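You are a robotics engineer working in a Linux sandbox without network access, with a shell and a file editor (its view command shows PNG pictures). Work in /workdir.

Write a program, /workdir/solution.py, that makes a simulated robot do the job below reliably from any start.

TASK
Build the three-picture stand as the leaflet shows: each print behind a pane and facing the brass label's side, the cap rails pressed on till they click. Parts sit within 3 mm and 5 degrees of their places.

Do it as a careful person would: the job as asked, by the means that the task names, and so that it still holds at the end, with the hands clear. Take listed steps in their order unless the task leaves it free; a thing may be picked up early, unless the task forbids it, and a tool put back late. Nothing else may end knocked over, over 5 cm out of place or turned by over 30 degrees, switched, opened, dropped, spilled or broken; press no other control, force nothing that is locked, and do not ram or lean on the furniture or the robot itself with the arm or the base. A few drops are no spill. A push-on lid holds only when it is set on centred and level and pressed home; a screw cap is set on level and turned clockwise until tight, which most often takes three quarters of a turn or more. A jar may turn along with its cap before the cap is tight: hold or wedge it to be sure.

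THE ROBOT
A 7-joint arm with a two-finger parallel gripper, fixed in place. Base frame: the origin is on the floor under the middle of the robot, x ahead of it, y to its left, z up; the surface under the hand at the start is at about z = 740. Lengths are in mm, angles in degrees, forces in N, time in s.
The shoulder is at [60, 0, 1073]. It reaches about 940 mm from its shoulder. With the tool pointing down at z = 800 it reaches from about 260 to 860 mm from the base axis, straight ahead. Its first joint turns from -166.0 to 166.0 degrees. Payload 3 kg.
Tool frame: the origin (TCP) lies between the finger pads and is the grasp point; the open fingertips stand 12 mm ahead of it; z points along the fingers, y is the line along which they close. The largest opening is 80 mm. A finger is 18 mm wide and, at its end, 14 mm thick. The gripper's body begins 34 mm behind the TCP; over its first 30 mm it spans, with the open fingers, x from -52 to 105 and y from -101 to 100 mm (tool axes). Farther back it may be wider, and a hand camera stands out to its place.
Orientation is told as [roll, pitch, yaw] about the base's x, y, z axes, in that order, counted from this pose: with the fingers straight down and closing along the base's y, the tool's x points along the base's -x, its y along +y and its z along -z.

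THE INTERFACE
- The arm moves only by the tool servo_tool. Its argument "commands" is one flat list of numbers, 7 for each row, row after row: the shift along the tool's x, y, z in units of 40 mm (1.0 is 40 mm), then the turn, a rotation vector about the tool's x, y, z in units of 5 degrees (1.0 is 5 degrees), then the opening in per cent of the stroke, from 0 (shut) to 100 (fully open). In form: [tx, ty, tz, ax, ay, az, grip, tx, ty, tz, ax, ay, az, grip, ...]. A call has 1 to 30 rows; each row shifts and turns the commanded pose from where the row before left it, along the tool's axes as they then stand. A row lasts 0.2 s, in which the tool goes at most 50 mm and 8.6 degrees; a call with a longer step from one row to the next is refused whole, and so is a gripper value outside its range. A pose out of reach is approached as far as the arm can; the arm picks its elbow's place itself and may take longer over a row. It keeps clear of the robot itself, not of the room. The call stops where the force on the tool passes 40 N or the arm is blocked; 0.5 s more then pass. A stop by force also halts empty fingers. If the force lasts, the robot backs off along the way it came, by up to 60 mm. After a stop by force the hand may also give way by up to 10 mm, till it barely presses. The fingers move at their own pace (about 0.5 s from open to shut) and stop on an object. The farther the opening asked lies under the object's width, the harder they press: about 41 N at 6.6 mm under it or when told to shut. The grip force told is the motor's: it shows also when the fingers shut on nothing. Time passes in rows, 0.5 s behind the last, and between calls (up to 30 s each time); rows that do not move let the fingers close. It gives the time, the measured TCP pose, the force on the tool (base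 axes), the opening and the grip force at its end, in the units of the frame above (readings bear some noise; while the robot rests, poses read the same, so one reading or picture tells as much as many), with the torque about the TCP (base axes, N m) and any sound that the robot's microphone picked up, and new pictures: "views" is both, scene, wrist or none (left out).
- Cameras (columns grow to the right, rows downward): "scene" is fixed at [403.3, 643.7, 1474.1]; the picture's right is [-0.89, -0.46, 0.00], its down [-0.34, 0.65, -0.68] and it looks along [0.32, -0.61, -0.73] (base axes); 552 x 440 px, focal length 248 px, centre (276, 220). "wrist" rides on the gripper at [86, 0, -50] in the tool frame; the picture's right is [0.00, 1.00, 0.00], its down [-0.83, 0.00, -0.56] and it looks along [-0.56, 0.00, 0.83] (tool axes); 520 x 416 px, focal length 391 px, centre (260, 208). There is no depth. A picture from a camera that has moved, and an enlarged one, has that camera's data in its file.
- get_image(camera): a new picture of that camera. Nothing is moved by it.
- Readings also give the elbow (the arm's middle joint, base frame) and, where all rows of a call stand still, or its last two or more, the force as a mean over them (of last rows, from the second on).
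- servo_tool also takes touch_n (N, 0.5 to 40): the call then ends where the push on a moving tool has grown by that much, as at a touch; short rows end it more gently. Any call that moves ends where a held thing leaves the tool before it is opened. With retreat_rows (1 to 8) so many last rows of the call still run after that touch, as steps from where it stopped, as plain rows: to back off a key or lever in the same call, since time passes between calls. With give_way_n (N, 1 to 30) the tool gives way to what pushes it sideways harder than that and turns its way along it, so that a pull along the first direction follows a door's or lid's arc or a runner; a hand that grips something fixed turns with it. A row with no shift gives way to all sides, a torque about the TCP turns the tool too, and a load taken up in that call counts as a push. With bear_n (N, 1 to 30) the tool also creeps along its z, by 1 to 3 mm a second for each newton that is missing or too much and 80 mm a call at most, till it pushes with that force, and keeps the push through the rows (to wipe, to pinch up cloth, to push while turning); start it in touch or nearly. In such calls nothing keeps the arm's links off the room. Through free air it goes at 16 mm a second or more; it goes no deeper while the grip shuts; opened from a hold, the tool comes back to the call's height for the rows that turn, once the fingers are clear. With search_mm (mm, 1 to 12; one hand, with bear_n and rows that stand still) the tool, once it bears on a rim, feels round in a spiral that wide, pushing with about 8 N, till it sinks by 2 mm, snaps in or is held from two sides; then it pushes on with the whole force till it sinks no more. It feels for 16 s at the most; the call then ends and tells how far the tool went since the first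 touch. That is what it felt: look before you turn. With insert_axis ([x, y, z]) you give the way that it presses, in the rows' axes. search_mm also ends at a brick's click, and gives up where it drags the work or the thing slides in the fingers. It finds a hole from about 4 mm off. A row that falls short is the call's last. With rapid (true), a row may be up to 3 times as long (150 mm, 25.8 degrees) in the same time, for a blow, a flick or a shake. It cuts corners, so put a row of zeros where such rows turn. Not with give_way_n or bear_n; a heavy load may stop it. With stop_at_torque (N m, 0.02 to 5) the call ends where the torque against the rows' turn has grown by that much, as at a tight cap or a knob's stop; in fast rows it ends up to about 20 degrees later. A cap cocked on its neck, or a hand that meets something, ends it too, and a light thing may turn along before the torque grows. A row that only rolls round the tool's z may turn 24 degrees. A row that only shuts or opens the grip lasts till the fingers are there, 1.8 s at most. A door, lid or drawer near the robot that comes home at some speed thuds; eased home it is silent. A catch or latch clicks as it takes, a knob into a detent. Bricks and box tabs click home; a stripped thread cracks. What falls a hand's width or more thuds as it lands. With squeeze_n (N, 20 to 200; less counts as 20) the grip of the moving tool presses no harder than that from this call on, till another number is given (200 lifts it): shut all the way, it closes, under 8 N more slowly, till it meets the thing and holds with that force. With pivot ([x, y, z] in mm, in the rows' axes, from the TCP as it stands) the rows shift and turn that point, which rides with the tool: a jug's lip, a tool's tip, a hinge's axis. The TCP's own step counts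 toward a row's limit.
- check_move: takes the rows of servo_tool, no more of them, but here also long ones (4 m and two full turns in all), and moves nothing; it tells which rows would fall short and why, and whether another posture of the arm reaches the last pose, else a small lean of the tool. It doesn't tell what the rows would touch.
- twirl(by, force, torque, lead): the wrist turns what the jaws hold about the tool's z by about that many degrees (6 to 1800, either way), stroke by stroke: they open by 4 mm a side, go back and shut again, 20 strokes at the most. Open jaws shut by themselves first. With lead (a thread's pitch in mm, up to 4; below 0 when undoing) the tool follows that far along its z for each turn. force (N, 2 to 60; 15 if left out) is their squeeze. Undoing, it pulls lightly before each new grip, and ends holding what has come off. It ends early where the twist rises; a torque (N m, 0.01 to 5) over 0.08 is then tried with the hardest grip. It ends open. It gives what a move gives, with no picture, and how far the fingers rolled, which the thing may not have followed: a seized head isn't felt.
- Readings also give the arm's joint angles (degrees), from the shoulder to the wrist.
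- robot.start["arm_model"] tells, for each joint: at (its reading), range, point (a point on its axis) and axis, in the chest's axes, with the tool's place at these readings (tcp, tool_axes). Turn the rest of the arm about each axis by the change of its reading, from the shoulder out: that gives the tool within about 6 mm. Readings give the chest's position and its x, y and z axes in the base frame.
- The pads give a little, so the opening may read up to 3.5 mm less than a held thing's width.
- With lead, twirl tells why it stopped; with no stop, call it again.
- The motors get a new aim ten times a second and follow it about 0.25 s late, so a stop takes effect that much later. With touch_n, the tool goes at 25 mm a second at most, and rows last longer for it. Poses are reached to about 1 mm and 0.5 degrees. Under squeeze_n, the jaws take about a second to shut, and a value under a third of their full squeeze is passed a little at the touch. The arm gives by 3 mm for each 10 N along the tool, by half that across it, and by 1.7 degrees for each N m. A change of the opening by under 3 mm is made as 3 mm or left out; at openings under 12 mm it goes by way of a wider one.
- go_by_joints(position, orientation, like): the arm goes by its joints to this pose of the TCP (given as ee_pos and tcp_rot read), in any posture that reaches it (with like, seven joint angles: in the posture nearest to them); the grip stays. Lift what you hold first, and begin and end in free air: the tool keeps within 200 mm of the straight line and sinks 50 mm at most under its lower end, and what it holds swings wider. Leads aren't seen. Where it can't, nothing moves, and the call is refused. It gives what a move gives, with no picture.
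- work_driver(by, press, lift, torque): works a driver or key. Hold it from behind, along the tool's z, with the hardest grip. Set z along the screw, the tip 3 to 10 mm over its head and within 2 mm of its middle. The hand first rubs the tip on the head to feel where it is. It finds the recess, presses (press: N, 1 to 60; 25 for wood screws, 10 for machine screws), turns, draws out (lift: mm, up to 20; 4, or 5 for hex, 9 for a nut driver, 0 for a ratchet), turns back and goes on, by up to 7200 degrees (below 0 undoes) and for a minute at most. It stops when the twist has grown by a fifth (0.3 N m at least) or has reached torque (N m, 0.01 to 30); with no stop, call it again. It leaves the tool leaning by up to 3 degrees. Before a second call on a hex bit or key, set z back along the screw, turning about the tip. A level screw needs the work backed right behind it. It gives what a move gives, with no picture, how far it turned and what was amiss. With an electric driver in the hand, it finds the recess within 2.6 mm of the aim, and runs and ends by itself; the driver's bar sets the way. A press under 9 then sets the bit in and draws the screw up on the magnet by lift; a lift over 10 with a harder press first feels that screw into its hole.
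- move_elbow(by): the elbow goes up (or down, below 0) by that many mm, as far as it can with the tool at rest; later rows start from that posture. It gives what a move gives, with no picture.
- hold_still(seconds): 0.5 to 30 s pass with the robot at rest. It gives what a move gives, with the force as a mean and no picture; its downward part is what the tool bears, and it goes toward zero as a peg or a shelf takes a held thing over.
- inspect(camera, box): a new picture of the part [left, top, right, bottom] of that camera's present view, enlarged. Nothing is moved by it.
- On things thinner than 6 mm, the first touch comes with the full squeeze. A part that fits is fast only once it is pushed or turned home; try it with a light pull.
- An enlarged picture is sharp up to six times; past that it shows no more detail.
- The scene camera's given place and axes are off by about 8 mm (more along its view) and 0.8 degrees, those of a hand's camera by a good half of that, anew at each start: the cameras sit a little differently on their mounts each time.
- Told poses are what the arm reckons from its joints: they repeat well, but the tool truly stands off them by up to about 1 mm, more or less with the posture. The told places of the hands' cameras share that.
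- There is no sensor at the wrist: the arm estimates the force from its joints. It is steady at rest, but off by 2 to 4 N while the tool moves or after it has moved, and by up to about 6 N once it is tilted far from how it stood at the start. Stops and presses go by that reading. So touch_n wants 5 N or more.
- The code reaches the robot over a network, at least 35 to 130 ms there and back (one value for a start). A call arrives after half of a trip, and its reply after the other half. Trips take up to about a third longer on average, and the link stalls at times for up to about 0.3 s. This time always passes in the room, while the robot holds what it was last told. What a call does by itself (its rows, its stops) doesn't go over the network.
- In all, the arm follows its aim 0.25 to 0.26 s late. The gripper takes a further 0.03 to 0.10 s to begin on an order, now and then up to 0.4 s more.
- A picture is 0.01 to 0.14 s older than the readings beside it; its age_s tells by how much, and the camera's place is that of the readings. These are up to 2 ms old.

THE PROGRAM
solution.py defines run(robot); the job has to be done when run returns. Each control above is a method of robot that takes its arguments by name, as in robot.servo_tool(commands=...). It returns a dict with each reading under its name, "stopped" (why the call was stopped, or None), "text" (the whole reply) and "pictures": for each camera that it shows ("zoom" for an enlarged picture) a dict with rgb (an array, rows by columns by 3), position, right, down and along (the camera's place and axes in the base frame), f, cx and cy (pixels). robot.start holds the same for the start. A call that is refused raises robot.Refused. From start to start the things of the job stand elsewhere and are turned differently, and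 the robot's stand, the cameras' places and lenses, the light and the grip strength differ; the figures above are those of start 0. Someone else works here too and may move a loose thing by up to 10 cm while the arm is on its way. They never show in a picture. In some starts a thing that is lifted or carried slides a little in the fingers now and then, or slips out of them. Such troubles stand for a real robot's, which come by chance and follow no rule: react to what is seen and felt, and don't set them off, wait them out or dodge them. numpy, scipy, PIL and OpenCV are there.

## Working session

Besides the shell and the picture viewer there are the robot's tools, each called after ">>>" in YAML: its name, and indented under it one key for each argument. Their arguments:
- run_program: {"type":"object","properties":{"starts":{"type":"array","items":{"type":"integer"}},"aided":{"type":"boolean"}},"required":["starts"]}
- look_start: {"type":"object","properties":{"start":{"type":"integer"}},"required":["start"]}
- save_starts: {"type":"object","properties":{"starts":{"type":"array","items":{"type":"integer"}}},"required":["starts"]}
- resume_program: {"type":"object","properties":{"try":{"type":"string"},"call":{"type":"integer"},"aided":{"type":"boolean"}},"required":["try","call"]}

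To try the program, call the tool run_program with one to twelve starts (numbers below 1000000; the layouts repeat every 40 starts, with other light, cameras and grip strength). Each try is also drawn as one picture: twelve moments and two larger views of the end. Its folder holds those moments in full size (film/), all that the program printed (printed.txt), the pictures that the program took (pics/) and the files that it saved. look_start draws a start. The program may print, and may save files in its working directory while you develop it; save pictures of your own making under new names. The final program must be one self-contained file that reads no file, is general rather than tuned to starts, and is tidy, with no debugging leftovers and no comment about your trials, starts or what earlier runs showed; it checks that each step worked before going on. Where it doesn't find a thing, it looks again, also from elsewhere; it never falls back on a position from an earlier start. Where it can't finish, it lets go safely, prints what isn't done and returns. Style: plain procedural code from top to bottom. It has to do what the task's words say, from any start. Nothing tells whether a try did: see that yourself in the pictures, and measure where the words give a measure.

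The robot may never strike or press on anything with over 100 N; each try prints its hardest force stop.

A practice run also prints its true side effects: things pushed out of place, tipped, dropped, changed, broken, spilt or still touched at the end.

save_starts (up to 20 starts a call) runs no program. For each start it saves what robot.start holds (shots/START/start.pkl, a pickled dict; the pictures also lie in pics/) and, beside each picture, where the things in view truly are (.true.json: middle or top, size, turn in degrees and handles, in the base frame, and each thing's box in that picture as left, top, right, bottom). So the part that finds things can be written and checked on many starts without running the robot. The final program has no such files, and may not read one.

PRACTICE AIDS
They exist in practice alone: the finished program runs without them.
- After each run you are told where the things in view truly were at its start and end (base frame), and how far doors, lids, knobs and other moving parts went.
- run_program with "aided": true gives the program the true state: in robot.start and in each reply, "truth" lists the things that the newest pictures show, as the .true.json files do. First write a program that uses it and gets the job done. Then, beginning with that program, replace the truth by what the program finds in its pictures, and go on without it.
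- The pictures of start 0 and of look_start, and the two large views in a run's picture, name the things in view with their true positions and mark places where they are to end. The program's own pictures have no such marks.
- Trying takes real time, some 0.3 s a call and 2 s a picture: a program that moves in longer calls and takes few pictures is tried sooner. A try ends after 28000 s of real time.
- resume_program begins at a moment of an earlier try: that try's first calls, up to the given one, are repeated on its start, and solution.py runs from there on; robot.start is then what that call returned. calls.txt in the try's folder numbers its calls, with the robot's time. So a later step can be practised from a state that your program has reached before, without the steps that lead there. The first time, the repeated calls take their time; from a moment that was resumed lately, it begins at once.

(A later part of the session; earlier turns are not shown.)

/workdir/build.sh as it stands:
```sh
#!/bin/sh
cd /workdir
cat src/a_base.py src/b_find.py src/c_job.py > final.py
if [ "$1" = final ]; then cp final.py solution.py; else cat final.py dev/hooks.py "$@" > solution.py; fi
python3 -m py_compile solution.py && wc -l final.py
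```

```bash
cd /workdir && ./build.sh final && cp solution.py good_v5.py && rm -rf src_v5 && cp -r src src_v5 && awk 'length>120' solution.py; python3 -m pyflakes solution.py 2>&1 | head; python3 - <<'EOF'
import re, ast
s = open('/workdir/solution.py').read(); t = ast.parse(s)
names = [n.name for n in t.body if isinstance(n, (ast.FunctionDef, ast.ClassDef))]
for n in t.body:
    if isinstance(n, ast.Assign):
        names += [x.id for g in n.targets for x in ast.walk(g) if isinstance(x, ast.Name)]
print('unused:', [n for n in names if len(re.findall(r'\b' + n + r'\b', s)) < 2])
print([w for w in ('open(', 'truth', 'pickle', 'imwrite', 'debug', 'start0', 'trial') if w in s])
EOF
sed -n '/^def room_for/,/^def cap_grip/p' solution.py; sed -n '/^def run/,$p' solution.py
```

```text
968 final.py
python3.13: No module named pyflakes
unused: []
[]
def room_for(G, opening, floor):
    """Whether the gripper at the pose G is in reach, above the floor and clear of the holders and the stand."""
    points = np.vstack([area(G @ pose(0, side * (opening / 2 + 8), FINGERTIP), 9, 8) for side in (-1, 1)] +
                       [area(G @ pose(z=-31), 34, 102), area(G @ pose(27, 0, -31), 81, 31)])
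    height = points[:, 2]
    return not (height.min() < floor or blocked(points[height < HOLDER_TOP + 1], []) or
                overlap(points[height < PLINTH_TOP + 1], np.eye(4), 186, 44) or
                overlap(points[height < CAP_TOP + 10], np.eye(4), 155, 17) or
                G[2, 2] > -0.85 or abs(yaw_of(G)) > 140 or stretch(pose(z=30) @ G) > LONGEST_STRETCH)


def edge_grip(T):
    """A grip on the side edges of the fallen pane at the pose T, or None if there is no room for one.

    It tells how far from its foot the pane is held, how the hand leans toward its top, the side (1 if the
    hand's camera is toward the foot, else -1), the tool's pose from that foot, and whether it is firm and high.
    """
    floor = min(0, at(T @ pose(z=50), PANE_RIM)[:, 2].min() - 1) - 1.5
    grips = []
    for length, bite, side, lean in product(range(8, 95, 2), (6, 3, 0), (1, -1), range(-20, 41, 10)):
        held = hand(0, 0, length, -90 * side, (90 - lean) * side) @ pose(z=bite + 1 - FINGERTIP)
        if room_for(T @ held, FALLEN_PANE.opening, floor):
            good = 70 < length < 90 and bite > 3
            cost = abs(length - 80) / 8 + abs(lean - 30 * good) / 10 - 2 * bite - side - 5 * good
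            grips.append(SimpleNamespace(cost=cost, length=length, lean=lean, side=side, held=held, good=good))
    return min(grips, key=lambda way: way.cost, default=None)


def push_pane(T):
    """Push a fallen pane that can't be gripped by its lowest edge, up onto what it rests on."""
    middle = at(T, [0, 0, 50])
    edges = sorted(at(T, [(-37, 0, 50), (37, 0, 50), (0, 0, 0), (0, 0, 100)]), key=lambda edge: edge[2])
    for edge, turn in product(edges, (0, 180)):
        line = pose(*edge[:2], rz=np.degrees(np.arctan2(*(middle - edge)[1::-1])))
        start, end = (hand(*at(line, [x, 0, FINGERTIP]), yaw_of(line) + turn) for x in (-16, 13))
        if room_for(start, 0, -1) and room_for(end, 0, -1):
            state.grip = 0
            travel(pose(z=35) @ start)
            if feel_down(pose(z=-12) @ start) < 15:
                go(pose(*(end - start)[:3, 3]) @ aimed(), step=4, touch_n=15)
            return go(pose(z=45) @ aimed())
    raise Unfinished('the fingers find no room beside the fallen pane')


def stand_up_pane(way):
    """Turn the held pane upright and stand it in the near holder; tell whether it went in.

    The hand tips as far as it can. For the rest, the pane turns in the fingers with its foot against the holder.
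    """
    foot, tilt = pose(PANE.u, ROWS[0] + HOLDER_SIDE + 1, HOLDER_TOP / 2), way.lean - 52
    arc = [at(foot @ pose(rx=tilt * part), [0, 0, way.length]) for part in np.linspace(1, 0, 8)]
    swing = [pose(*point - arc[0]) @ foot @ pose(rx=tilt) @ way.held for point in arc]
    travel(pose(0, 6, 30) @ swing[0], FALLEN_PANE.carry)
    go(pose(y=6) @ swing[0], *swing, step=4, touch_n=20)
    go(pose(y=20) @ aimed(), step=10)
    # Off the holder, the pads spring back a little.
    held = inv(foot @ pose(y=-3.3, rx=-3)) @ swing[-1]
    return holding() and seat(FALLEN_PANE, pose(PANE.u, ROWS[0]) @ held, HOLDER_TOP, 5)


def recover_pane():
    """Bring a fallen pane back into the near holder. After a poor grip it is laid across two holders first."""
    unturned = hand(-250, -130, FALLEN_PANE.carry)
    for _ in range(2 * TRIES):
        T = find_fallen_pane()
        way = edge_grip(T)
        if way is None:
            push_pane(T)
            continue
        taken = take(FALLEN_PANE, T @ way.held)
        travel(unturned, FALLEN_PANE.carry)
        if taken and way.good:
            if stand_up_pane(way):
                let_go(FALLEN_PANE)
                return travel(unturned)
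            if holding():
                raise Unfinished('the fallen pane does not go into the near holder')
        elif holding():
            middle = pose((PRINT.u + PANE.u) / 2, ROWS[0], HOLDER_TOP + 3, -90, 0, 90 * way.side)
            G = middle @ pose(z=-50) @ way.held
            travel(pose(z=25) @ G)
            feel_down(G)
            let_go(FALLEN_PANE)
        travel(unturned)
    raise Unfinished('the fallen pane could not be picked up')


def slide_in_panes():
    """A pane that has fallen is fetched after the others, when the holders are empty."""
    waiting = list(zip(ROWS, SLOTS))
    for _ in range(len(SLOTS) + TRIES):
        v, slot = waiting.pop(0)
        if v is None:
            recover_pane()
            v = ROWS[0]
        try:
            slide_in_sheet(PANE, v, slot)
        except Missing:
            waiting.append((None, slot))
        if not waiting:
            return
    raise Unfinished('the panes could not be brought into their grooves')


def cap_grip(T):
def run(robot):
    state.robot, state.reply, state.grip, state.clicked = robot, robot.start, 100, False
    state.board, state.mount = np.eye(4), pose(86, 0, -50, -34.15, 0, 90)
    state.aim = tool()
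    to_do = ['frames', 'prints', 'panes', 'cap rails', 'pillars']
    try:
        state.board = find_board()
        measure_plinth()
        for v, slot in zip(ROWS, SLOTS[::-1]):
            stand_frame(v, slot)
        to_do.remove('frames')
        for v in ROWS:
            slide_in_sheet(PRINT, v)
        to_do.remove('prints')
        slide_in_panes()
        to_do.remove('panes')
        for slot in SLOTS:
            close_frame(slot)
        to_do.remove('cap rails')
        for v, hole in zip(PILLAR_ROWS, HOLES):
            stand_pillar(v, hole)
        print('The stand is built.')
    except (Unfinished, robot.Refused) as trouble:
        print(f'Stopped: {trouble}. Not done: {", ".join(to_do)}.')
    withdraw()
```

```bash
cd /workdir && python3 - <<'EOF'
c = open('src/c_job.py').read()
c = c.replace("good = 70 < length < 90 and bite > 3", "good = 70 < length < 90 and bite > 3 and lean > -20")
c = c.replace('''"""Push a fallen pane that can't be gripped by its lowest edge, up onto what it rests on."""''',
              '''"""Push a fallen pane that can't be gripped up onto what it rests on, by the lowest edge within reach."""''')
open('src/c_job.py', 'w').write(c)
EOF
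./build.sh final && cp solution.py good_v5.py && rm -rf src_v5 && cp -r src src_v5 && awk 'length>120' solution.py; md5sum solution.py
```

```text
968 final.py
16f336ce0b15698d475a25981c0de3bf  solution.py
```

>>> run_program:
  starts: [218,219,220,221,222,223,224,225,226,227,228,229]

```text
start 218: the program ran to its end; ended at 585 s after 359 calls; force stops 0; side effects: none; picture: runs/102_start218/film.png
truly, at the start (base frame, mm): grooved gilt frame middle [330.0, 687.0, 808.0], turned 0.0 degrees; red flower print middle [-200.0, 578.0, 799.0], turned 0.0 degrees; acrylic pane middle [-310.0, 688.0, 799.0], turned 0.0 degrees; grooved gilt frame middle [330.0, 577.0, 808.0], turned 0.0 degrees; blue flower print middle [-200.0, 468.0, 799.0], turned 0.0 degrees; acrylic pane middle [-310.0, 578.0, 799.0], turned 0.0 degrees; grooved gilt frame middle [330.0, 467.0, 808.0], turned 0.0 degrees; yellow flower print middle [-200.0, 688.0, 799.0], turned 0.0 degrees; acrylic pane middle [-310.0, 468.0, 799.0], turned 0.0 degrees; brass pillar middle [440.0, 657.0, 810.0], turned 0.0 degrees; brass pillar middle [440.0, 557.0, 810.0], turned 0.0 degrees; cap rail middle [-60.0, 487.0, 756.0], turned 4.0 degrees; cap rail middle [95.0, 492.0, 756.0], turned 108.0 degrees; cap rail middle [190.0, 487.0, 756.0], turned 2.0 degrees; walnut plinth middle [65.0, 632.0, 764.0], turned 0.0 degrees; mantel job board middle [65.0, 577.0, 754.0], turned 0.0 degrees
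truly, at the end (base frame, mm): grooved gilt frame middle [-37.0, 632.0, 824.0], turned 0.0 degrees; red flower print middle [-37.0, 634.0, 832.0], turned 0.0 degrees; acrylic pane middle [167.0, 630.0, 832.0], turned 0.0 degrees; grooved gilt frame middle [66.0, 632.0, 824.0], turned 0.0 degrees; blue flower print middle [65.0, 635.0, 832.0], turned 0.0 degrees; acrylic pane middle [65.0, 631.0, 832.0], turned 0.0 degrees; grooved gilt frame middle [167.0, 632.0, 824.0], turned 0.0 degrees; yellow flower print middle [167.0, 635.0, 832.0], turned 0.0 degrees; acrylic pane middle [-37.0, 630.0, 832.0], turned 0.0 degrees; brass pillar middle [235.0, 632.0, 826.0], turned 0.0 degrees; brass pillar middle [-105.0, 632.0, 826.0], turned 0.0 degrees; cap rail middle [-37.0, 632.0, 883.0], turned 0.0 degrees; cap rail middle [66.0, 632.0, 883.0], turned -180.0 degrees; cap rail middle [167.0, 632.0, 883.0], turned 0.0 degrees; mantel job board middle [65.0, 577.0, 754.0], turned 0.0 degrees; walnut plinth middle [65.0, 632.0, 764.0], turned 0.0 degrees
The stand is built.

start 219: the program ran to its end; ended at 528 s after 344 calls; force stops 0; side effects: none; picture: runs/102_start219/film.png
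truly, at the start (base frame, mm): grooved gilt frame middle [613.0, 288.0, 808.0], turned -45.0 degrees; red flower print middle [161.0, 586.0, 799.0], turned -45.0 degrees; acrylic pane middle [161.0, 741.0, 799.0], turned -45.0 degrees; grooved gilt frame middle [535.0, 210.0, 808.0], turned -45.0 degrees; blue flower print middle [84.0, 508.0, 799.0], turned -45.0 degrees; acrylic pane middle [84.0, 664.0, 799.0], turned -45.0 degrees; grooved gilt frame middle [457.0, 132.0, 808.0], turned -45.0 degrees; yellow flower print middle [239.0, 664.0, 799.0], turned -45.0 degrees; acrylic pane middle [6.0, 586.0, 799.0], turned -45.0 degrees; brass pillar middle [670.0, 189.0, 810.0], turned -45.0 degrees; brass pillar middle [599.0, 118.0, 810.0], turned -45.0 degrees; cap rail middle [196.0, 422.0, 756.0], turned -41.0 degrees; cap rail middle [313.0, 333.0, 756.0], turned -94.0 degrees; cap rail middle [376.0, 228.0, 756.0], turned -90.0 degrees
truly, at the end (base frame, mm): grooved gilt frame middle [315.0, 509.0, 824.0], turned -45.0 degrees; red flower print middle [316.0, 510.0, 832.0], turned -45.0 degrees; acrylic pane middle [457.0, 363.0, 832.0], turned -45.0 degrees; grooved gilt frame middle [387.0, 436.0, 824.0], turned -45.0 degrees; blue flower print middle [388.0, 438.0, 832.0], turned -45.0 degrees; acrylic pane middle [385.0, 435.0, 832.0], turned -45.0 degrees; grooved gilt frame middle [459.0, 364.0, 824.0], turned -45.0 degrees; yellow flower print middle [460.0, 366.0, 832.0], turned -45.0 degrees; acrylic pane middle [313.0, 506.0, 832.0], turned -45.0 degrees; brass pillar middle [507.0, 316.0, 826.0], turned -45.0 degrees; brass pillar middle [267.0, 556.0, 826.0], turned -45.0 degrees; cap rail middle [315.0, 509.0, 883.0], turned -45.0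 degrees; cap rail middle [387.0, 436.0, 883.0], turned -45.0 degrees; cap rail middle [459.0, 364.0, 883.0], turned -45.0 degrees; mantel job board middle [348.0, 397.0, 754.0], turned -45.0 degrees; walnut plinth middle [387.0, 436.0, 764.0], turned -45.0 degrees
The stand is built.

start 220: the program ran to its end; ended at 821 s after 489 calls; force stops 0; side effects: none; picture: runs/102_start220/film.png
truly, at the start (base frame, mm): grooved gilt frame middle [648.0, 394.0, 808.0], turned -45.0 degrees; red flower print middle [197.0, 692.0, 799.0], turned -45.0 degrees; acrylic pane middle [197.0, 847.0, 799.0], turned -45.0 degrees; grooved gilt frame middle [571.0, 316.0, 808.0], turned -45.0 degrees; blue flower print middle [119.0, 614.0, 799.0], turned -45.0 degrees; acrylic pane middle [119.0, 770.0, 799.0], turned -45.0 degrees; grooved gilt frame middle [493.0, 238.0, 808.0], turned -45.0 degrees; yellow flower print middle [275.0, 770.0, 799.0], turned -45.0 degrees; acrylic pane middle [41.0, 692.0, 799.0], turned -45.0 degrees; brass pillar middle [705.0, 295.0, 810.0], turned -45.0 degrees; brass pillar middle [634.0, 224.0, 810.0], turned -45.0 degrees; cap rail middle [231.0, 528.0, 756.0], turned -41.0 degrees; cap rail middle [320.0, 440.0, 756.0], turned -48.0 degrees; cap rail middle [396.0, 351.0, 756.0], turned 49.0 degrees
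truly, at the end (base frame, mm): grooved gilt frame middle [350.0, 615.0, 824.0], turned -45.0 degrees; red flower print middle [352.0, 617.0, 832.0], turned -45.0 degrees; acrylic pane middle [493.0, 469.0, 832.0], turned -45.0 degrees; grooved gilt frame middle [422.0, 543.0, 824.0], turned -45.0 degrees; blue flower print middle [424.0, 544.0, 832.0], turned -45.0 degrees; acrylic pane middle [420.0, 541.0, 832.0], turned -45.0 degrees; grooved gilt frame middle [495.0, 471.0, 824.0], turned -45.0 degrees; yellow flower print middle [497.0, 472.0, 832.0], turned -45.0 degrees; acrylic pane middle [348.0, 613.0, 832.0], turned -45.0 degrees; brass pillar middle [543.0, 422.0, 826.0], turned -45.0 degrees; brass pillar middle [302.0, 663.0, 826.0], turned -45.0 degrees; cap rail middle [350.0, 615.0, 883.0], turned -45.0 degrees; cap rail middle [422.0, 543.0, 883.0], turned -45.0 degrees; cap rail middle [495.0, 471.0, 883.0], turned 135.0 degrees; mantel job board middle [383.0, 504.0, 754.0], turned -45.0 degrees; walnut plinth middle [422.0, 543.0, 764.0], turned -45.0 degrees
The stand is built.

start 221: the program ran to its end; ended at 168 s after 116 calls; force stops 0; side effects: none; picture: runs/102_start221/film.png
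truly, at the start (base frame, mm): grooved gilt frame middle [648.0, 323.0, 808.0], turned -45.0 degrees; red flower print middle [197.0, 621.0, 799.0], turned -45.0 degrees; acrylic pane middle [197.0, 777.0, 799.0], turned -45.0 degrees; grooved gilt frame middle [571.0, 245.0, 808.0], turned -45.0 degrees; blue flower print middle [119.0, 543.0, 799.0], turned -45.0 degrees; acrylic pane middle [119.0, 699.0, 799.0], turned -45.0 degrees; grooved gilt frame middle [493.0, 168.0, 808.0], turned -45.0 degrees; yellow flower print middle [275.0, 699.0, 799.0], turned -45.0 degrees; acrylic pane middle [41.0, 621.0, 799.0], turned -45.0 degrees; brass pillar middle [705.0, 224.0, 810.0], turned -45.0 degrees; brass pillar middle [634.0, 153.0, 810.0], turned -45.0 degrees; cap rail middle [231.0, 457.0, 756.0], turned -41.0 degrees; cap rail middle [320.0, 369.0, 756.0], turned -48.0 degrees; cap rail middle [408.0, 281.0, 756.0], turned -43.0 degrees; mantel job board middle [383.0, 433.0, 754.0], turned -45.0 degrees; walnut plinth middle [422.0, 472.0, 764.0], turned -45.0 degrees
truly, at the end (base frame, mm): grooved gilt frame middle [350.0, 544.0, 824.0], turned -45.0 degrees; red flower print middle [197.0, 621.0, 799.0], turned -45.0 degrees; acrylic pane middle [197.0, 777.0, 799.0], turned -45.0 degrees; grooved gilt frame middle [422.0, 472.0, 824.0], turned -45.0 degrees; blue flower print middle [424.0, 473.0, 832.0], turned -45.0 degrees; acrylic pane middle [119.0, 699.0, 799.0], turned -45.0 degrees; grooved gilt frame middle [494.0, 400.0, 824.0], turned -45.0 degrees; yellow flower print middle [275.0, 699.0, 799.0], turned -45.0 degrees; acrylic pane middle [41.0, 621.0, 799.0], turned -45.0 degrees; cap rail middle [231.0, 458.0, 756.0], turned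 -41.0 degrees; cap rail middle [320.0, 369.0, 756.0], turned -48.0 degrees; cap rail middle [408.0, 281.0, 756.0], turned -43.0 degrees; mantel job board middle [383.0, 433.0, 754.0], turned -45.0 degrees; walnut plinth middle [422.0, 472.0, 764.0], turned -45.0 degrees
Stopped: no print was found in its holder. Not done: prints, panes, cap rails, pillars.

start 222: the program ran to its end; ended at 590 s after 364 calls; force stops 0; side effects: none; picture: runs/102_start222/film.png
truly, at the start (base frame, mm): grooved gilt frame middle [613.0, 358.0, 808.0], turned -45.0 degrees; red flower print middle [161.0, 656.0, 799.0], turned -45.0 degrees; acrylic pane middle [161.0, 812.0, 799.0], turned -45.0 degrees; grooved gilt frame middle [535.0, 281.0, 808.0], turned -45.0 degrees; blue flower print middle [84.0, 579.0, 799.0], turned -45.0 degrees; acrylic pane middle [84.0, 734.0, 799.0], turned -45.0 degrees; grooved gilt frame middle [458.0, 203.0, 808.0], turned -45.0 degrees; yellow flower print middle [239.0, 734.0, 799.0], turned -45.0 degrees; acrylic pane middle [6.0, 656.0, 799.0], turned -45.0 degrees; brass pillar middle [670.0, 260.0, 810.0], turned -45.0 degrees; brass pillar middle [599.0, 189.0, 810.0], turned -45.0 degrees; cap rail middle [183.0, 510.0, 756.0], turned -58.0 degrees; cap rail middle [284.0, 404.0, 756.0], turned -48.0 degrees; cap rail middle [372.0, 331.0, 756.0], turned -52.0 degrees; mantel job board middle [348.0, 468.0, 754.0], turned -45.0 degrees; walnut plinth middle [387.0, 507.0, 764.0], turned -45.0 degrees
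truly, at the end (base frame, mm): grooved gilt frame middle [315.0, 579.0, 824.0], turned -45.0 degrees; red flower print middle [317.0, 581.0, 832.0], turned -45.0 degrees; acrylic pane middle [457.0, 434.0, 832.0], turned -45.0 degrees; grooved gilt frame middle [387.0, 507.0, 824.0], turned -45.0 degrees; blue flower print middle [389.0, 509.0, 832.0], turned -45.0 degrees; acrylic pane middle [385.0, 506.0, 832.0], turned -45.0 degrees; grooved gilt frame middle [459.0, 435.0, 824.0], turned -45.0 degrees; yellow flower print middle [461.0, 437.0, 832.0], turned -45.0 degrees; acrylic pane middle [313.0, 577.0, 832.0], turned -45.0 degrees; brass pillar middle [507.0, 387.0, 826.0], turned -45.0 degrees; brass pillar middle [267.0, 627.0, 826.0], turned -45.0 degrees; cap rail middle [315.0, 579.0, 883.0], turned -45.0 degrees; cap rail middle [387.0, 507.0, 883.0], turned -45.0 degrees; cap rail middle [459.0, 435.0, 883.0], turned -45.0 degrees; mantel job board middle [348.0, 468.0, 754.0], turned -45.0 degrees; walnut plinth middle [387.0, 507.0, 764.0], turned -45.0 degrees
The stand is built.

start 223: the program ran to its end; ended at 607 s after 380 calls; force stops 0; side effects: none; picture: runs/102_start223/film.png
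truly, at the start (base frame, mm): grooved gilt frame middle [719.0, 394.0, 808.0], turned -45.0 degrees; red flower print middle [268.0, 692.0, 799.0], turned -45.0 degrees; acrylic pane middle [268.0, 847.0, 799.0], turned -45.0 degrees; grooved gilt frame middle [641.0, 316.0, 808.0], turned -45.0 degrees; blue flower print middle [190.0, 614.0, 799.0], turned -45.0 degrees; acrylic pane middle [190.0, 770.0, 799.0], turned -45.0 degrees; grooved gilt frame middle [564.0, 238.0, 808.0], turned -45.0 degrees; yellow flower print middle [345.0, 770.0, 799.0], turned -45.0 degrees; acrylic pane middle [112.0, 692.0, 799.0], turned -45.0 degrees; brass pillar middle [776.0, 295.0, 810.0], turned -45.0 degrees; brass pillar middle [705.0, 224.0, 810.0], turned -45.0 degrees; cap rail middle [302.0, 528.0, 756.0], turned -41.0 degrees; cap rail middle [412.0, 436.0, 756.0], turned 22.0 degrees; cap rail middle [503.0, 351.0, 756.0], turned -176.0 degrees
truly, at the end (base frame, mm): grooved gilt frame middle [421.0, 615.0, 824.0], turned -45.0 degrees; red flower print middle [422.0, 617.0, 832.0], turned -45.0 degrees; acrylic pane middle [564.0, 469.0, 832.0], turned -45.0 degrees; grooved gilt frame middle [493.0, 543.0, 824.0], turned -45.0 degrees; blue flower print middle [495.0, 544.0, 832.0], turned -45.0 degrees; acrylic pane middle [492.0, 541.0, 832.0], turned -46.0 degrees; grooved gilt frame middle [565.0, 470.0, 824.0], turned -45.0 degrees; yellow flower print middle [567.0, 472.0, 832.0], turned -45.0 degrees; acrylic pane middle [419.0, 614.0, 832.0], turned -45.0 degrees; brass pillar middle [613.0, 422.0, 826.0], turned -45.0 degrees; brass pillar middle [373.0, 663.0, 826.0], turned -45.0 degrees; cap rail middle [421.0, 615.0, 883.0], turned -45.0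 degrees; cap rail middle [493.0, 543.0, 883.0], turned 135.0 degrees; cap rail middle [565.0, 470.0, 883.0], turned -45.0 degrees; mantel job board middle [454.0, 503.0, 754.0], turned -45.0 degrees; walnut plinth middle [493.0, 542.0, 764.0], turned -45.0 degrees
The stand is built.

start 224: the program ran to its end; ended at 622 s after 402 calls; force stops 0; side effects: none; picture: runs/102_start224/film.png
truly, at the start (base frame, mm): grooved gilt frame middle [719.0, 394.0, 808.0], turned -45.0 degrees; red flower print middle [268.0, 692.0, 799.0], turned -45.0 degrees; acrylic pane middle [268.0, 847.0, 799.0], turned -45.0 degrees; grooved gilt frame middle [641.0, 316.0, 808.0], turned -45.0 degrees; blue flower print middle [190.0, 614.0, 799.0], turned -45.0 degrees; acrylic pane middle [190.0, 770.0, 799.0], turned -45.0 degrees; grooved gilt frame middle [564.0, 238.0, 808.0], turned -45.0 degrees; yellow flower print middle [345.0, 770.0, 799.0], turned -45.0 degrees; acrylic pane middle [112.0, 692.0, 799.0], turned -45.0 degrees; brass pillar middle [776.0, 295.0, 810.0], turned -45.0 degrees; brass pillar middle [705.0, 224.0, 810.0], turned -45.0 degrees; cap rail middle [302.0, 528.0, 756.0], turned -41.0 degrees; cap rail middle [390.0, 460.0, 756.0], turned -178.0 degrees; cap rail middle [462.0, 360.0, 756.0], turned -14.0 degrees; mantel job board middle [454.0, 503.0, 754.0], turned -45.0 degrees; walnut plinth middle [493.0, 542.0, 764.0], turned -45.0 degrees
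truly, at the end (base frame, mm): grooved gilt frame middle [421.0, 615.0, 824.0], turned -45.0 degrees; red flower print middle [422.0, 616.0, 832.0], turned -45.0 degrees; acrylic pane middle [564.0, 469.0, 832.0], turned -45.0 degrees; grooved gilt frame middle [493.0, 542.0, 824.0], turned -45.0 degrees; blue flower print middle [495.0, 544.0, 832.0], turned -45.0 degrees; acrylic pane middle [492.0, 541.0, 832.0], turned -45.0 degrees; grooved gilt frame middle [566.0, 470.0, 824.0], turned -45.0 degrees; yellow flower print middle [567.0, 472.0, 832.0], turned -45.0 degrees; acrylic pane middle [419.0, 613.0, 832.0], turned -45.0 degrees; brass pillar middle [613.0, 422.0, 826.0], turned -45.0 degrees; brass pillar middle [373.0, 662.0, 826.0], turned -54.0 degrees; cap rail middle [421.0, 615.0, 883.0], turned -45.0 degrees; cap rail middle [493.0, 542.0, 883.0], turned -45.0 degrees; cap rail middle [566.0, 470.0, 883.0], turned -45.0 degrees; mantel job board middle [454.0, 503.0, 754.0], turned -45.0 degrees; walnut plinth middle [493.0, 542.0, 764.0], turned -45.0 degrees
The stand is built.

start 225: the program ran to its end; ended at 565 s after 349 calls; force stops 1, the hardest at 40 N; side effects: none; picture: runs/102_start225/film.png
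truly, at the start (base frame, mm): grooved gilt frame middle [613.0, 288.0, 808.0], turned -45.0 degrees; red flower print middle [161.0, 586.0, 799.0], turned -45.0 degrees; acrylic pane middle [161.0, 741.0, 799.0], turned -45.0 degrees; grooved gilt frame middle [535.0, 210.0, 808.0], turned -45.0 degrees; blue flower print middle [84.0, 508.0, 799.0], turned -45.0 degrees; acrylic pane middle [84.0, 664.0, 799.0], turned -45.0 degrees; grooved gilt frame middle [457.0, 132.0, 808.0], turned -45.0 degrees; yellow flower print middle [239.0, 664.0, 799.0], turned -45.0 degrees; acrylic pane middle [6.0, 586.0, 799.0], turned -45.0 degrees; brass pillar middle [670.0, 189.0, 810.0], turned -45.0 degrees; brass pillar middle [599.0, 118.0, 810.0], turned -45.0 degrees; cap rail middle [196.0, 422.0, 756.0], turned -41.0 degrees; cap rail middle [284.0, 334.0, 756.0], turned -48.0 degrees; cap rail middle [383.0, 252.0, 756.0], turned -16.0 degrees; mantel job board middle [348.0, 397.0, 754.0], turned -45.0 degrees; walnut plinth middle [387.0, 436.0, 764.0], turned -45.0 degrees
truly, at the end (base frame, mm): grooved gilt frame middle [315.0, 508.0, 824.0], turned -45.0 degrees; red flower print middle [317.0, 510.0, 832.0], turned -45.0 degrees; acrylic pane middle [457.0, 364.0, 832.0], turned -45.0 degrees; grooved gilt frame middle [387.0, 437.0, 824.0], turned -45.0 degrees; blue flower print middle [388.0, 439.0, 832.0], turned -45.0 degrees; acrylic pane middle [385.0, 435.0, 832.0], turned -45.0 degrees; grooved gilt frame middle [459.0, 365.0, 824.0], turned -45.0 degrees; yellow flower print middle [460.0, 367.0, 832.0], turned -45.0 degrees; acrylic pane middle [313.0, 507.0, 832.0], turned -45.0 degrees; brass pillar middle [507.0, 316.0, 826.0], turned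 -45.0 degrees; brass pillar middle [267.0, 557.0, 826.0], turned -45.0 degrees; cap rail middle [315.0, 508.0, 883.0], turned -45.0 degrees; cap rail middle [387.0, 437.0, 883.0], turned -45.0 degrees; cap rail middle [459.0, 365.0, 883.0], turned -45.0 degrees; mantel job board middle [348.0, 397.0, 754.0], turned -45.0 degrees; walnut plinth middle [387.0, 436.0, 764.0], turned -45.0 degrees
The stand is built.

start 226: the program ran to its end; ended at 593 s after 362 calls; force stops 0; side effects: none; picture: runs/102_start226/film.png
truly, at the start (base frame, mm): grooved gilt frame middle [613.0, 358.0, 808.0], turned -45.0 degrees; red flower print middle [161.0, 656.0, 799.0], turned -45.0 degrees; acrylic pane middle [161.0, 812.0, 799.0], turned -45.0 degrees; grooved gilt frame middle [535.0, 281.0, 808.0], turned -45.0 degrees; blue flower print middle [84.0, 579.0, 799.0], turned -45.0 degrees; acrylic pane middle [84.0, 734.0, 799.0], turned -45.0 degrees; grooved gilt frame middle [458.0, 203.0, 808.0], turned -45.0 degrees; yellow flower print middle [239.0, 734.0, 799.0], turned -45.0 degrees; acrylic pane middle [6.0, 656.0, 799.0], turned -45.0 degrees; brass pillar middle [670.0, 260.0, 810.0], turned -45.0 degrees; brass pillar middle [599.0, 189.0, 810.0], turned -45.0 degrees; cap rail middle [196.0, 493.0, 756.0], turned -41.0 degrees; cap rail middle [284.0, 404.0, 756.0], turned -48.0 degrees; cap rail middle [373.0, 316.0, 756.0], turned -43.0 degrees; mantel job board middle [348.0, 468.0, 754.0], turned -45.0 degrees; walnut plinth middle [387.0, 507.0, 764.0], turned -45.0 degrees
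truly, at the end (base frame, mm): grooved gilt frame middle [314.0, 579.0, 824.0], turned -45.0 degrees; red flower print middle [316.0, 581.0, 832.0], turned -45.0 degrees; acrylic pane middle [458.0, 434.0, 832.0], turned -45.0 degrees; grooved gilt frame middle [387.0, 508.0, 824.0], turned -45.0 degrees; blue flower print middle [389.0, 509.0, 832.0], turned -45.0 degrees; acrylic pane middle [385.0, 506.0, 832.0], turned -45.0 degrees; grooved gilt frame middle [459.0, 435.0, 824.0], turned -45.0 degrees; yellow flower print middle [461.0, 437.0, 832.0], turned -45.0 degrees; acrylic pane middle [313.0, 578.0, 832.0], turned -45.0 degrees; brass pillar middle [507.0, 387.0, 826.0], turned -45.0 degrees; brass pillar middle [267.0, 627.0, 826.0], turned -45.0 degrees; cap rail middle [314.0, 579.0, 883.0], turned -45.0 degrees; cap rail middle [387.0, 508.0, 883.0], turned -45.0 degrees; cap rail middle [459.0, 435.0, 883.0], turned -45.0 degrees; mantel job board middle [348.0, 468.0, 754.0], turned -45.0 degrees; walnut plinth middle [387.0, 507.0, 764.0], turned -45.0 degrees
The stand is built.

start 227: the program ran to its end; ended at 607 s after 389 calls; force stops 0; side effects: none; picture: runs/102_start227/film.png
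truly, at the start (base frame, mm): grooved gilt frame middle [648.0, 394.0, 808.0], turned -45.0 degrees; red flower print middle [197.0, 692.0, 799.0], turned -45.0 degrees; acrylic pane middle [197.0, 847.0, 799.0], turned -45.0 degrees; grooved gilt frame middle [571.0, 316.0, 808.0], turned -45.0 degrees; blue flower print middle [119.0, 614.0, 799.0], turned -45.0 degrees; acrylic pane middle [119.0, 770.0, 799.0], turned -45.0 degrees; grooved gilt frame middle [493.0, 238.0, 808.0], turned -45.0 degrees; yellow flower print middle [275.0, 770.0, 799.0], turned -45.0 degrees; acrylic pane middle [41.0, 692.0, 799.0], turned -45.0 degrees; brass pillar middle [705.0, 295.0, 810.0], turned -45.0 degrees; brass pillar middle [634.0, 224.0, 810.0], turned -45.0 degrees; cap rail middle [237.0, 515.0, 756.0], turned 77.0 degrees; cap rail middle [320.0, 440.0, 756.0], turned -48.0 degrees; cap rail middle [408.0, 351.0, 756.0], turned -43.0 degrees
truly, at the end (base frame, mm): grooved gilt frame middle [350.0, 615.0, 824.0], turned -45.0 degrees; red flower print middle [352.0, 616.0, 832.0], turned -45.0 degrees; acrylic pane middle [493.0, 469.0, 832.0], turned -45.0 degrees; grooved gilt frame middle [422.0, 543.0, 824.0], turned -45.0 degrees; blue flower print middle [424.0, 545.0, 832.0], turned -45.0 degrees; acrylic pane middle [420.0, 542.0, 832.0], turned -45.0 degrees; grooved gilt frame middle [494.0, 470.0, 824.0], turned -45.0 degrees; yellow flower print middle [496.0, 471.0, 832.0], turned -45.0 degrees; acrylic pane middle [348.0, 613.0, 832.0], turned -45.0 degrees; brass pillar middle [542.0, 422.0, 826.0], turned -46.0 degrees; brass pillar middle [302.0, 663.0, 826.0], turned -45.0 degrees; cap rail middle [350.0, 615.0, 883.0], turned 135.0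 degrees; cap rail middle [422.0, 543.0, 883.0], turned -45.0 degrees; cap rail middle [494.0, 470.0, 883.0], turned -45.0 degrees; mantel job board middle [383.0, 504.0, 754.0], turned -45.0 degrees; walnut plinth middle [422.0, 542.0, 764.0], turned -45.0 degrees
The stand is built.

start 228: the program ran to its end; ended at 574 s after 365 calls; force stops 0; side effects: none; picture: runs/102_start228/film.png
truly, at the start (base frame, mm): grooved gilt frame middle [684.0, 358.0, 808.0], turned -45.0 degrees; red flower print middle [232.0, 656.0, 799.0], turned -45.0 degrees; acrylic pane middle [232.0, 812.0, 799.0], turned -45.0 degrees; grooved gilt frame middle [606.0, 281.0, 808.0], turned -45.0 degrees; blue flower print middle [154.0, 579.0, 799.0], turned -45.0 degrees; acrylic pane middle [154.0, 734.0, 799.0], turned -45.0 degrees; grooved gilt frame middle [528.0, 203.0, 808.0], turned -45.0 degrees; yellow flower print middle [310.0, 734.0, 799.0], turned -45.0 degrees; acrylic pane middle [77.0, 656.0, 799.0], turned -45.0 degrees; brass pillar middle [740.0, 260.0, 810.0], turned -45.0 degrees; brass pillar middle [670.0, 189.0, 810.0], turned -45.0 degrees; cap rail middle [267.0, 493.0, 756.0], turned -41.0 degrees; cap rail middle [344.0, 414.0, 756.0], turned 29.0 degrees; cap rail middle [443.0, 316.0, 756.0], turned -43.0 degrees
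truly, at the end (base frame, mm): grooved gilt frame middle [386.0, 580.0, 824.0], turned -45.0 degrees; red flower print middle [387.0, 581.0, 832.0], turned -45.0 degrees; acrylic pane middle [528.0, 433.0, 832.0], turned -45.0 degrees; grooved gilt frame middle [458.0, 507.0, 824.0], turned -45.0 degrees; blue flower print middle [459.0, 509.0, 832.0], turned -45.0 degrees; acrylic pane middle [456.0, 506.0, 832.0], turned -45.0 degrees; grooved gilt frame middle [530.0, 435.0, 824.0], turned -45.0 degrees; yellow flower print middle [531.0, 437.0, 832.0], turned -45.0 degrees; acrylic pane middle [384.0, 578.0, 832.0], turned -45.0 degrees; brass pillar middle [578.0, 387.0, 826.0], turned -45.0 degrees; brass pillar middle [337.0, 627.0, 826.0], turned -45.0 degrees; cap rail middle [386.0, 580.0, 883.0], turned -45.0 degrees; cap rail middle [458.0, 507.0, 883.0], turned 135.0 degrees; cap rail middle [530.0, 435.0, 883.0], turned -45.0 degrees; mantel job board middle [419.0, 468.0, 754.0], turned -45.0 degrees; walnut plinth middle [458.0, 507.0, 764.0], turned -45.0 degrees
The stand is built.

start 229: the program ran to its end; ended at 563 s after 356 calls; force stops 1, the hardest at 40 N; side effects: none; picture: runs/102_start229/film.png
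truly, at the start (base frame, mm): grooved gilt frame middle [613.0, 359.0, 808.0], turned -45.0 degrees; red flower print middle [161.0, 656.0, 799.0], turned -45.0 degrees; acrylic pane middle [161.0, 812.0, 799.0], turned -45.0 degrees; grooved gilt frame middle [535.0, 281.0, 808.0], turned -45.0 degrees; blue flower print middle [84.0, 579.0, 799.0], turned -45.0 degrees; acrylic pane middle [84.0, 734.0, 799.0], turned -45.0 degrees; grooved gilt frame middle [457.0, 203.0, 808.0], turned -45.0 degrees; yellow flower print middle [239.0, 734.0, 799.0], turned -45.0 degrees; acrylic pane middle [6.0, 656.0, 799.0], turned -45.0 degrees; brass pillar middle [670.0, 260.0, 810.0], turned -45.0 degrees; brass pillar middle [599.0, 189.0, 810.0], turned -45.0 degrees; cap rail middle [196.0, 493.0, 756.0], turned -41.0 degrees; cap rail middle [284.0, 404.0, 756.0], turned -48.0 degrees; cap rail middle [373.0, 316.0, 756.0], turned -43.0 degrees; walnut plinth middle [387.0, 507.0, 764.0], turned -45.0 degrees; mantel job board middle [348.0, 468.0, 754.0], turned -45.0 degrees
truly, at the end (base frame, mm): grooved gilt frame middle [315.0, 579.0, 824.0], turned -45.0 degrees; red flower print middle [317.0, 581.0, 832.0], turned -45.0 degrees; acrylic pane middle [458.0, 434.0, 832.0], turned -45.0 degrees; grooved gilt frame middle [387.0, 507.0, 824.0], turned -45.0 degrees; blue flower print middle [389.0, 509.0, 832.0], turned -45.0 degrees; acrylic pane middle [386.0, 505.0, 832.0], turned -45.0 degrees; grooved gilt frame middle [459.0, 435.0, 824.0], turned -45.0 degrees; yellow flower print middle [461.0, 437.0, 832.0], turned -45.0 degrees; acrylic pane middle [313.0, 578.0, 832.0], turned -45.0 degrees; brass pillar middle [507.0, 387.0, 826.0], turned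 -45.0 degrees; brass pillar middle [266.0, 627.0, 826.0], turned -45.0 degrees; cap rail middle [315.0, 579.0, 883.0], turned -45.0 degrees; cap rail middle [387.0, 507.0, 883.0], turned -45.0 degrees; cap rail middle [459.0, 435.0, 883.0], turned -45.0 degrees; mantel job board middle [348.0, 468.0, 754.0], turned -45.0 degrees; walnut plinth middle [387.0, 507.0, 764.0], turned -45.0 degrees
The stand is built.
```

```bash
cd /workdir && md5sum solution.py good_v5.py && ls runs/102_start221 && ls runs/102_start221/pics | tail -20 && cat runs/102_start221/printed.txt && tail -20 runs/102_start221/calls.txt
```

```text
16f336ce0b15698d475a25981c0de3bf  solution.py
16f336ce0b15698d475a25981c0de3bf  good_v5.py
calls.txt
film
film.png
pics
printed.txt
solution.py
026_wrist.json
026_wrist.png
029_wrist.json
029_wrist.png
033_wrist.json
033_wrist.png
038_zoom.json
038_zoom.png
064_zoom.json
064_zoom.png
088_zoom.json
088_zoom.png
110_zoom.json
110_zoom.png
132_zoom.json
132_zoom.png
135_zoom.json
135_zoom.png
138_zoom.json
138_zoom.png
Stopped: no print was found in its holder. Not done: prints, panes, cap rails, pillars.
97 139.9 s servo_tool
98 140.9 s servo_tool
99 141.7 s servo_tool
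100 142.4 s servo_tool
101 143.2 s servo_tool
102 144.0 s servo_tool
103 147.8 s servo_tool
104 149.1 s servo_tool
105 153.8 s servo_tool
106 155.0 s move_elbow
107 158.4 s servo_tool
108 159.4 s servo_tool
109 159.5 s inspect
110 161.1 s servo_tool
111 162.1 s servo_tool
112 162.2 s inspect
113 164.4 s servo_tool
114 165.4 s servo_tool
115 165.4 s inspect
116 168.3 s servo_tool
```

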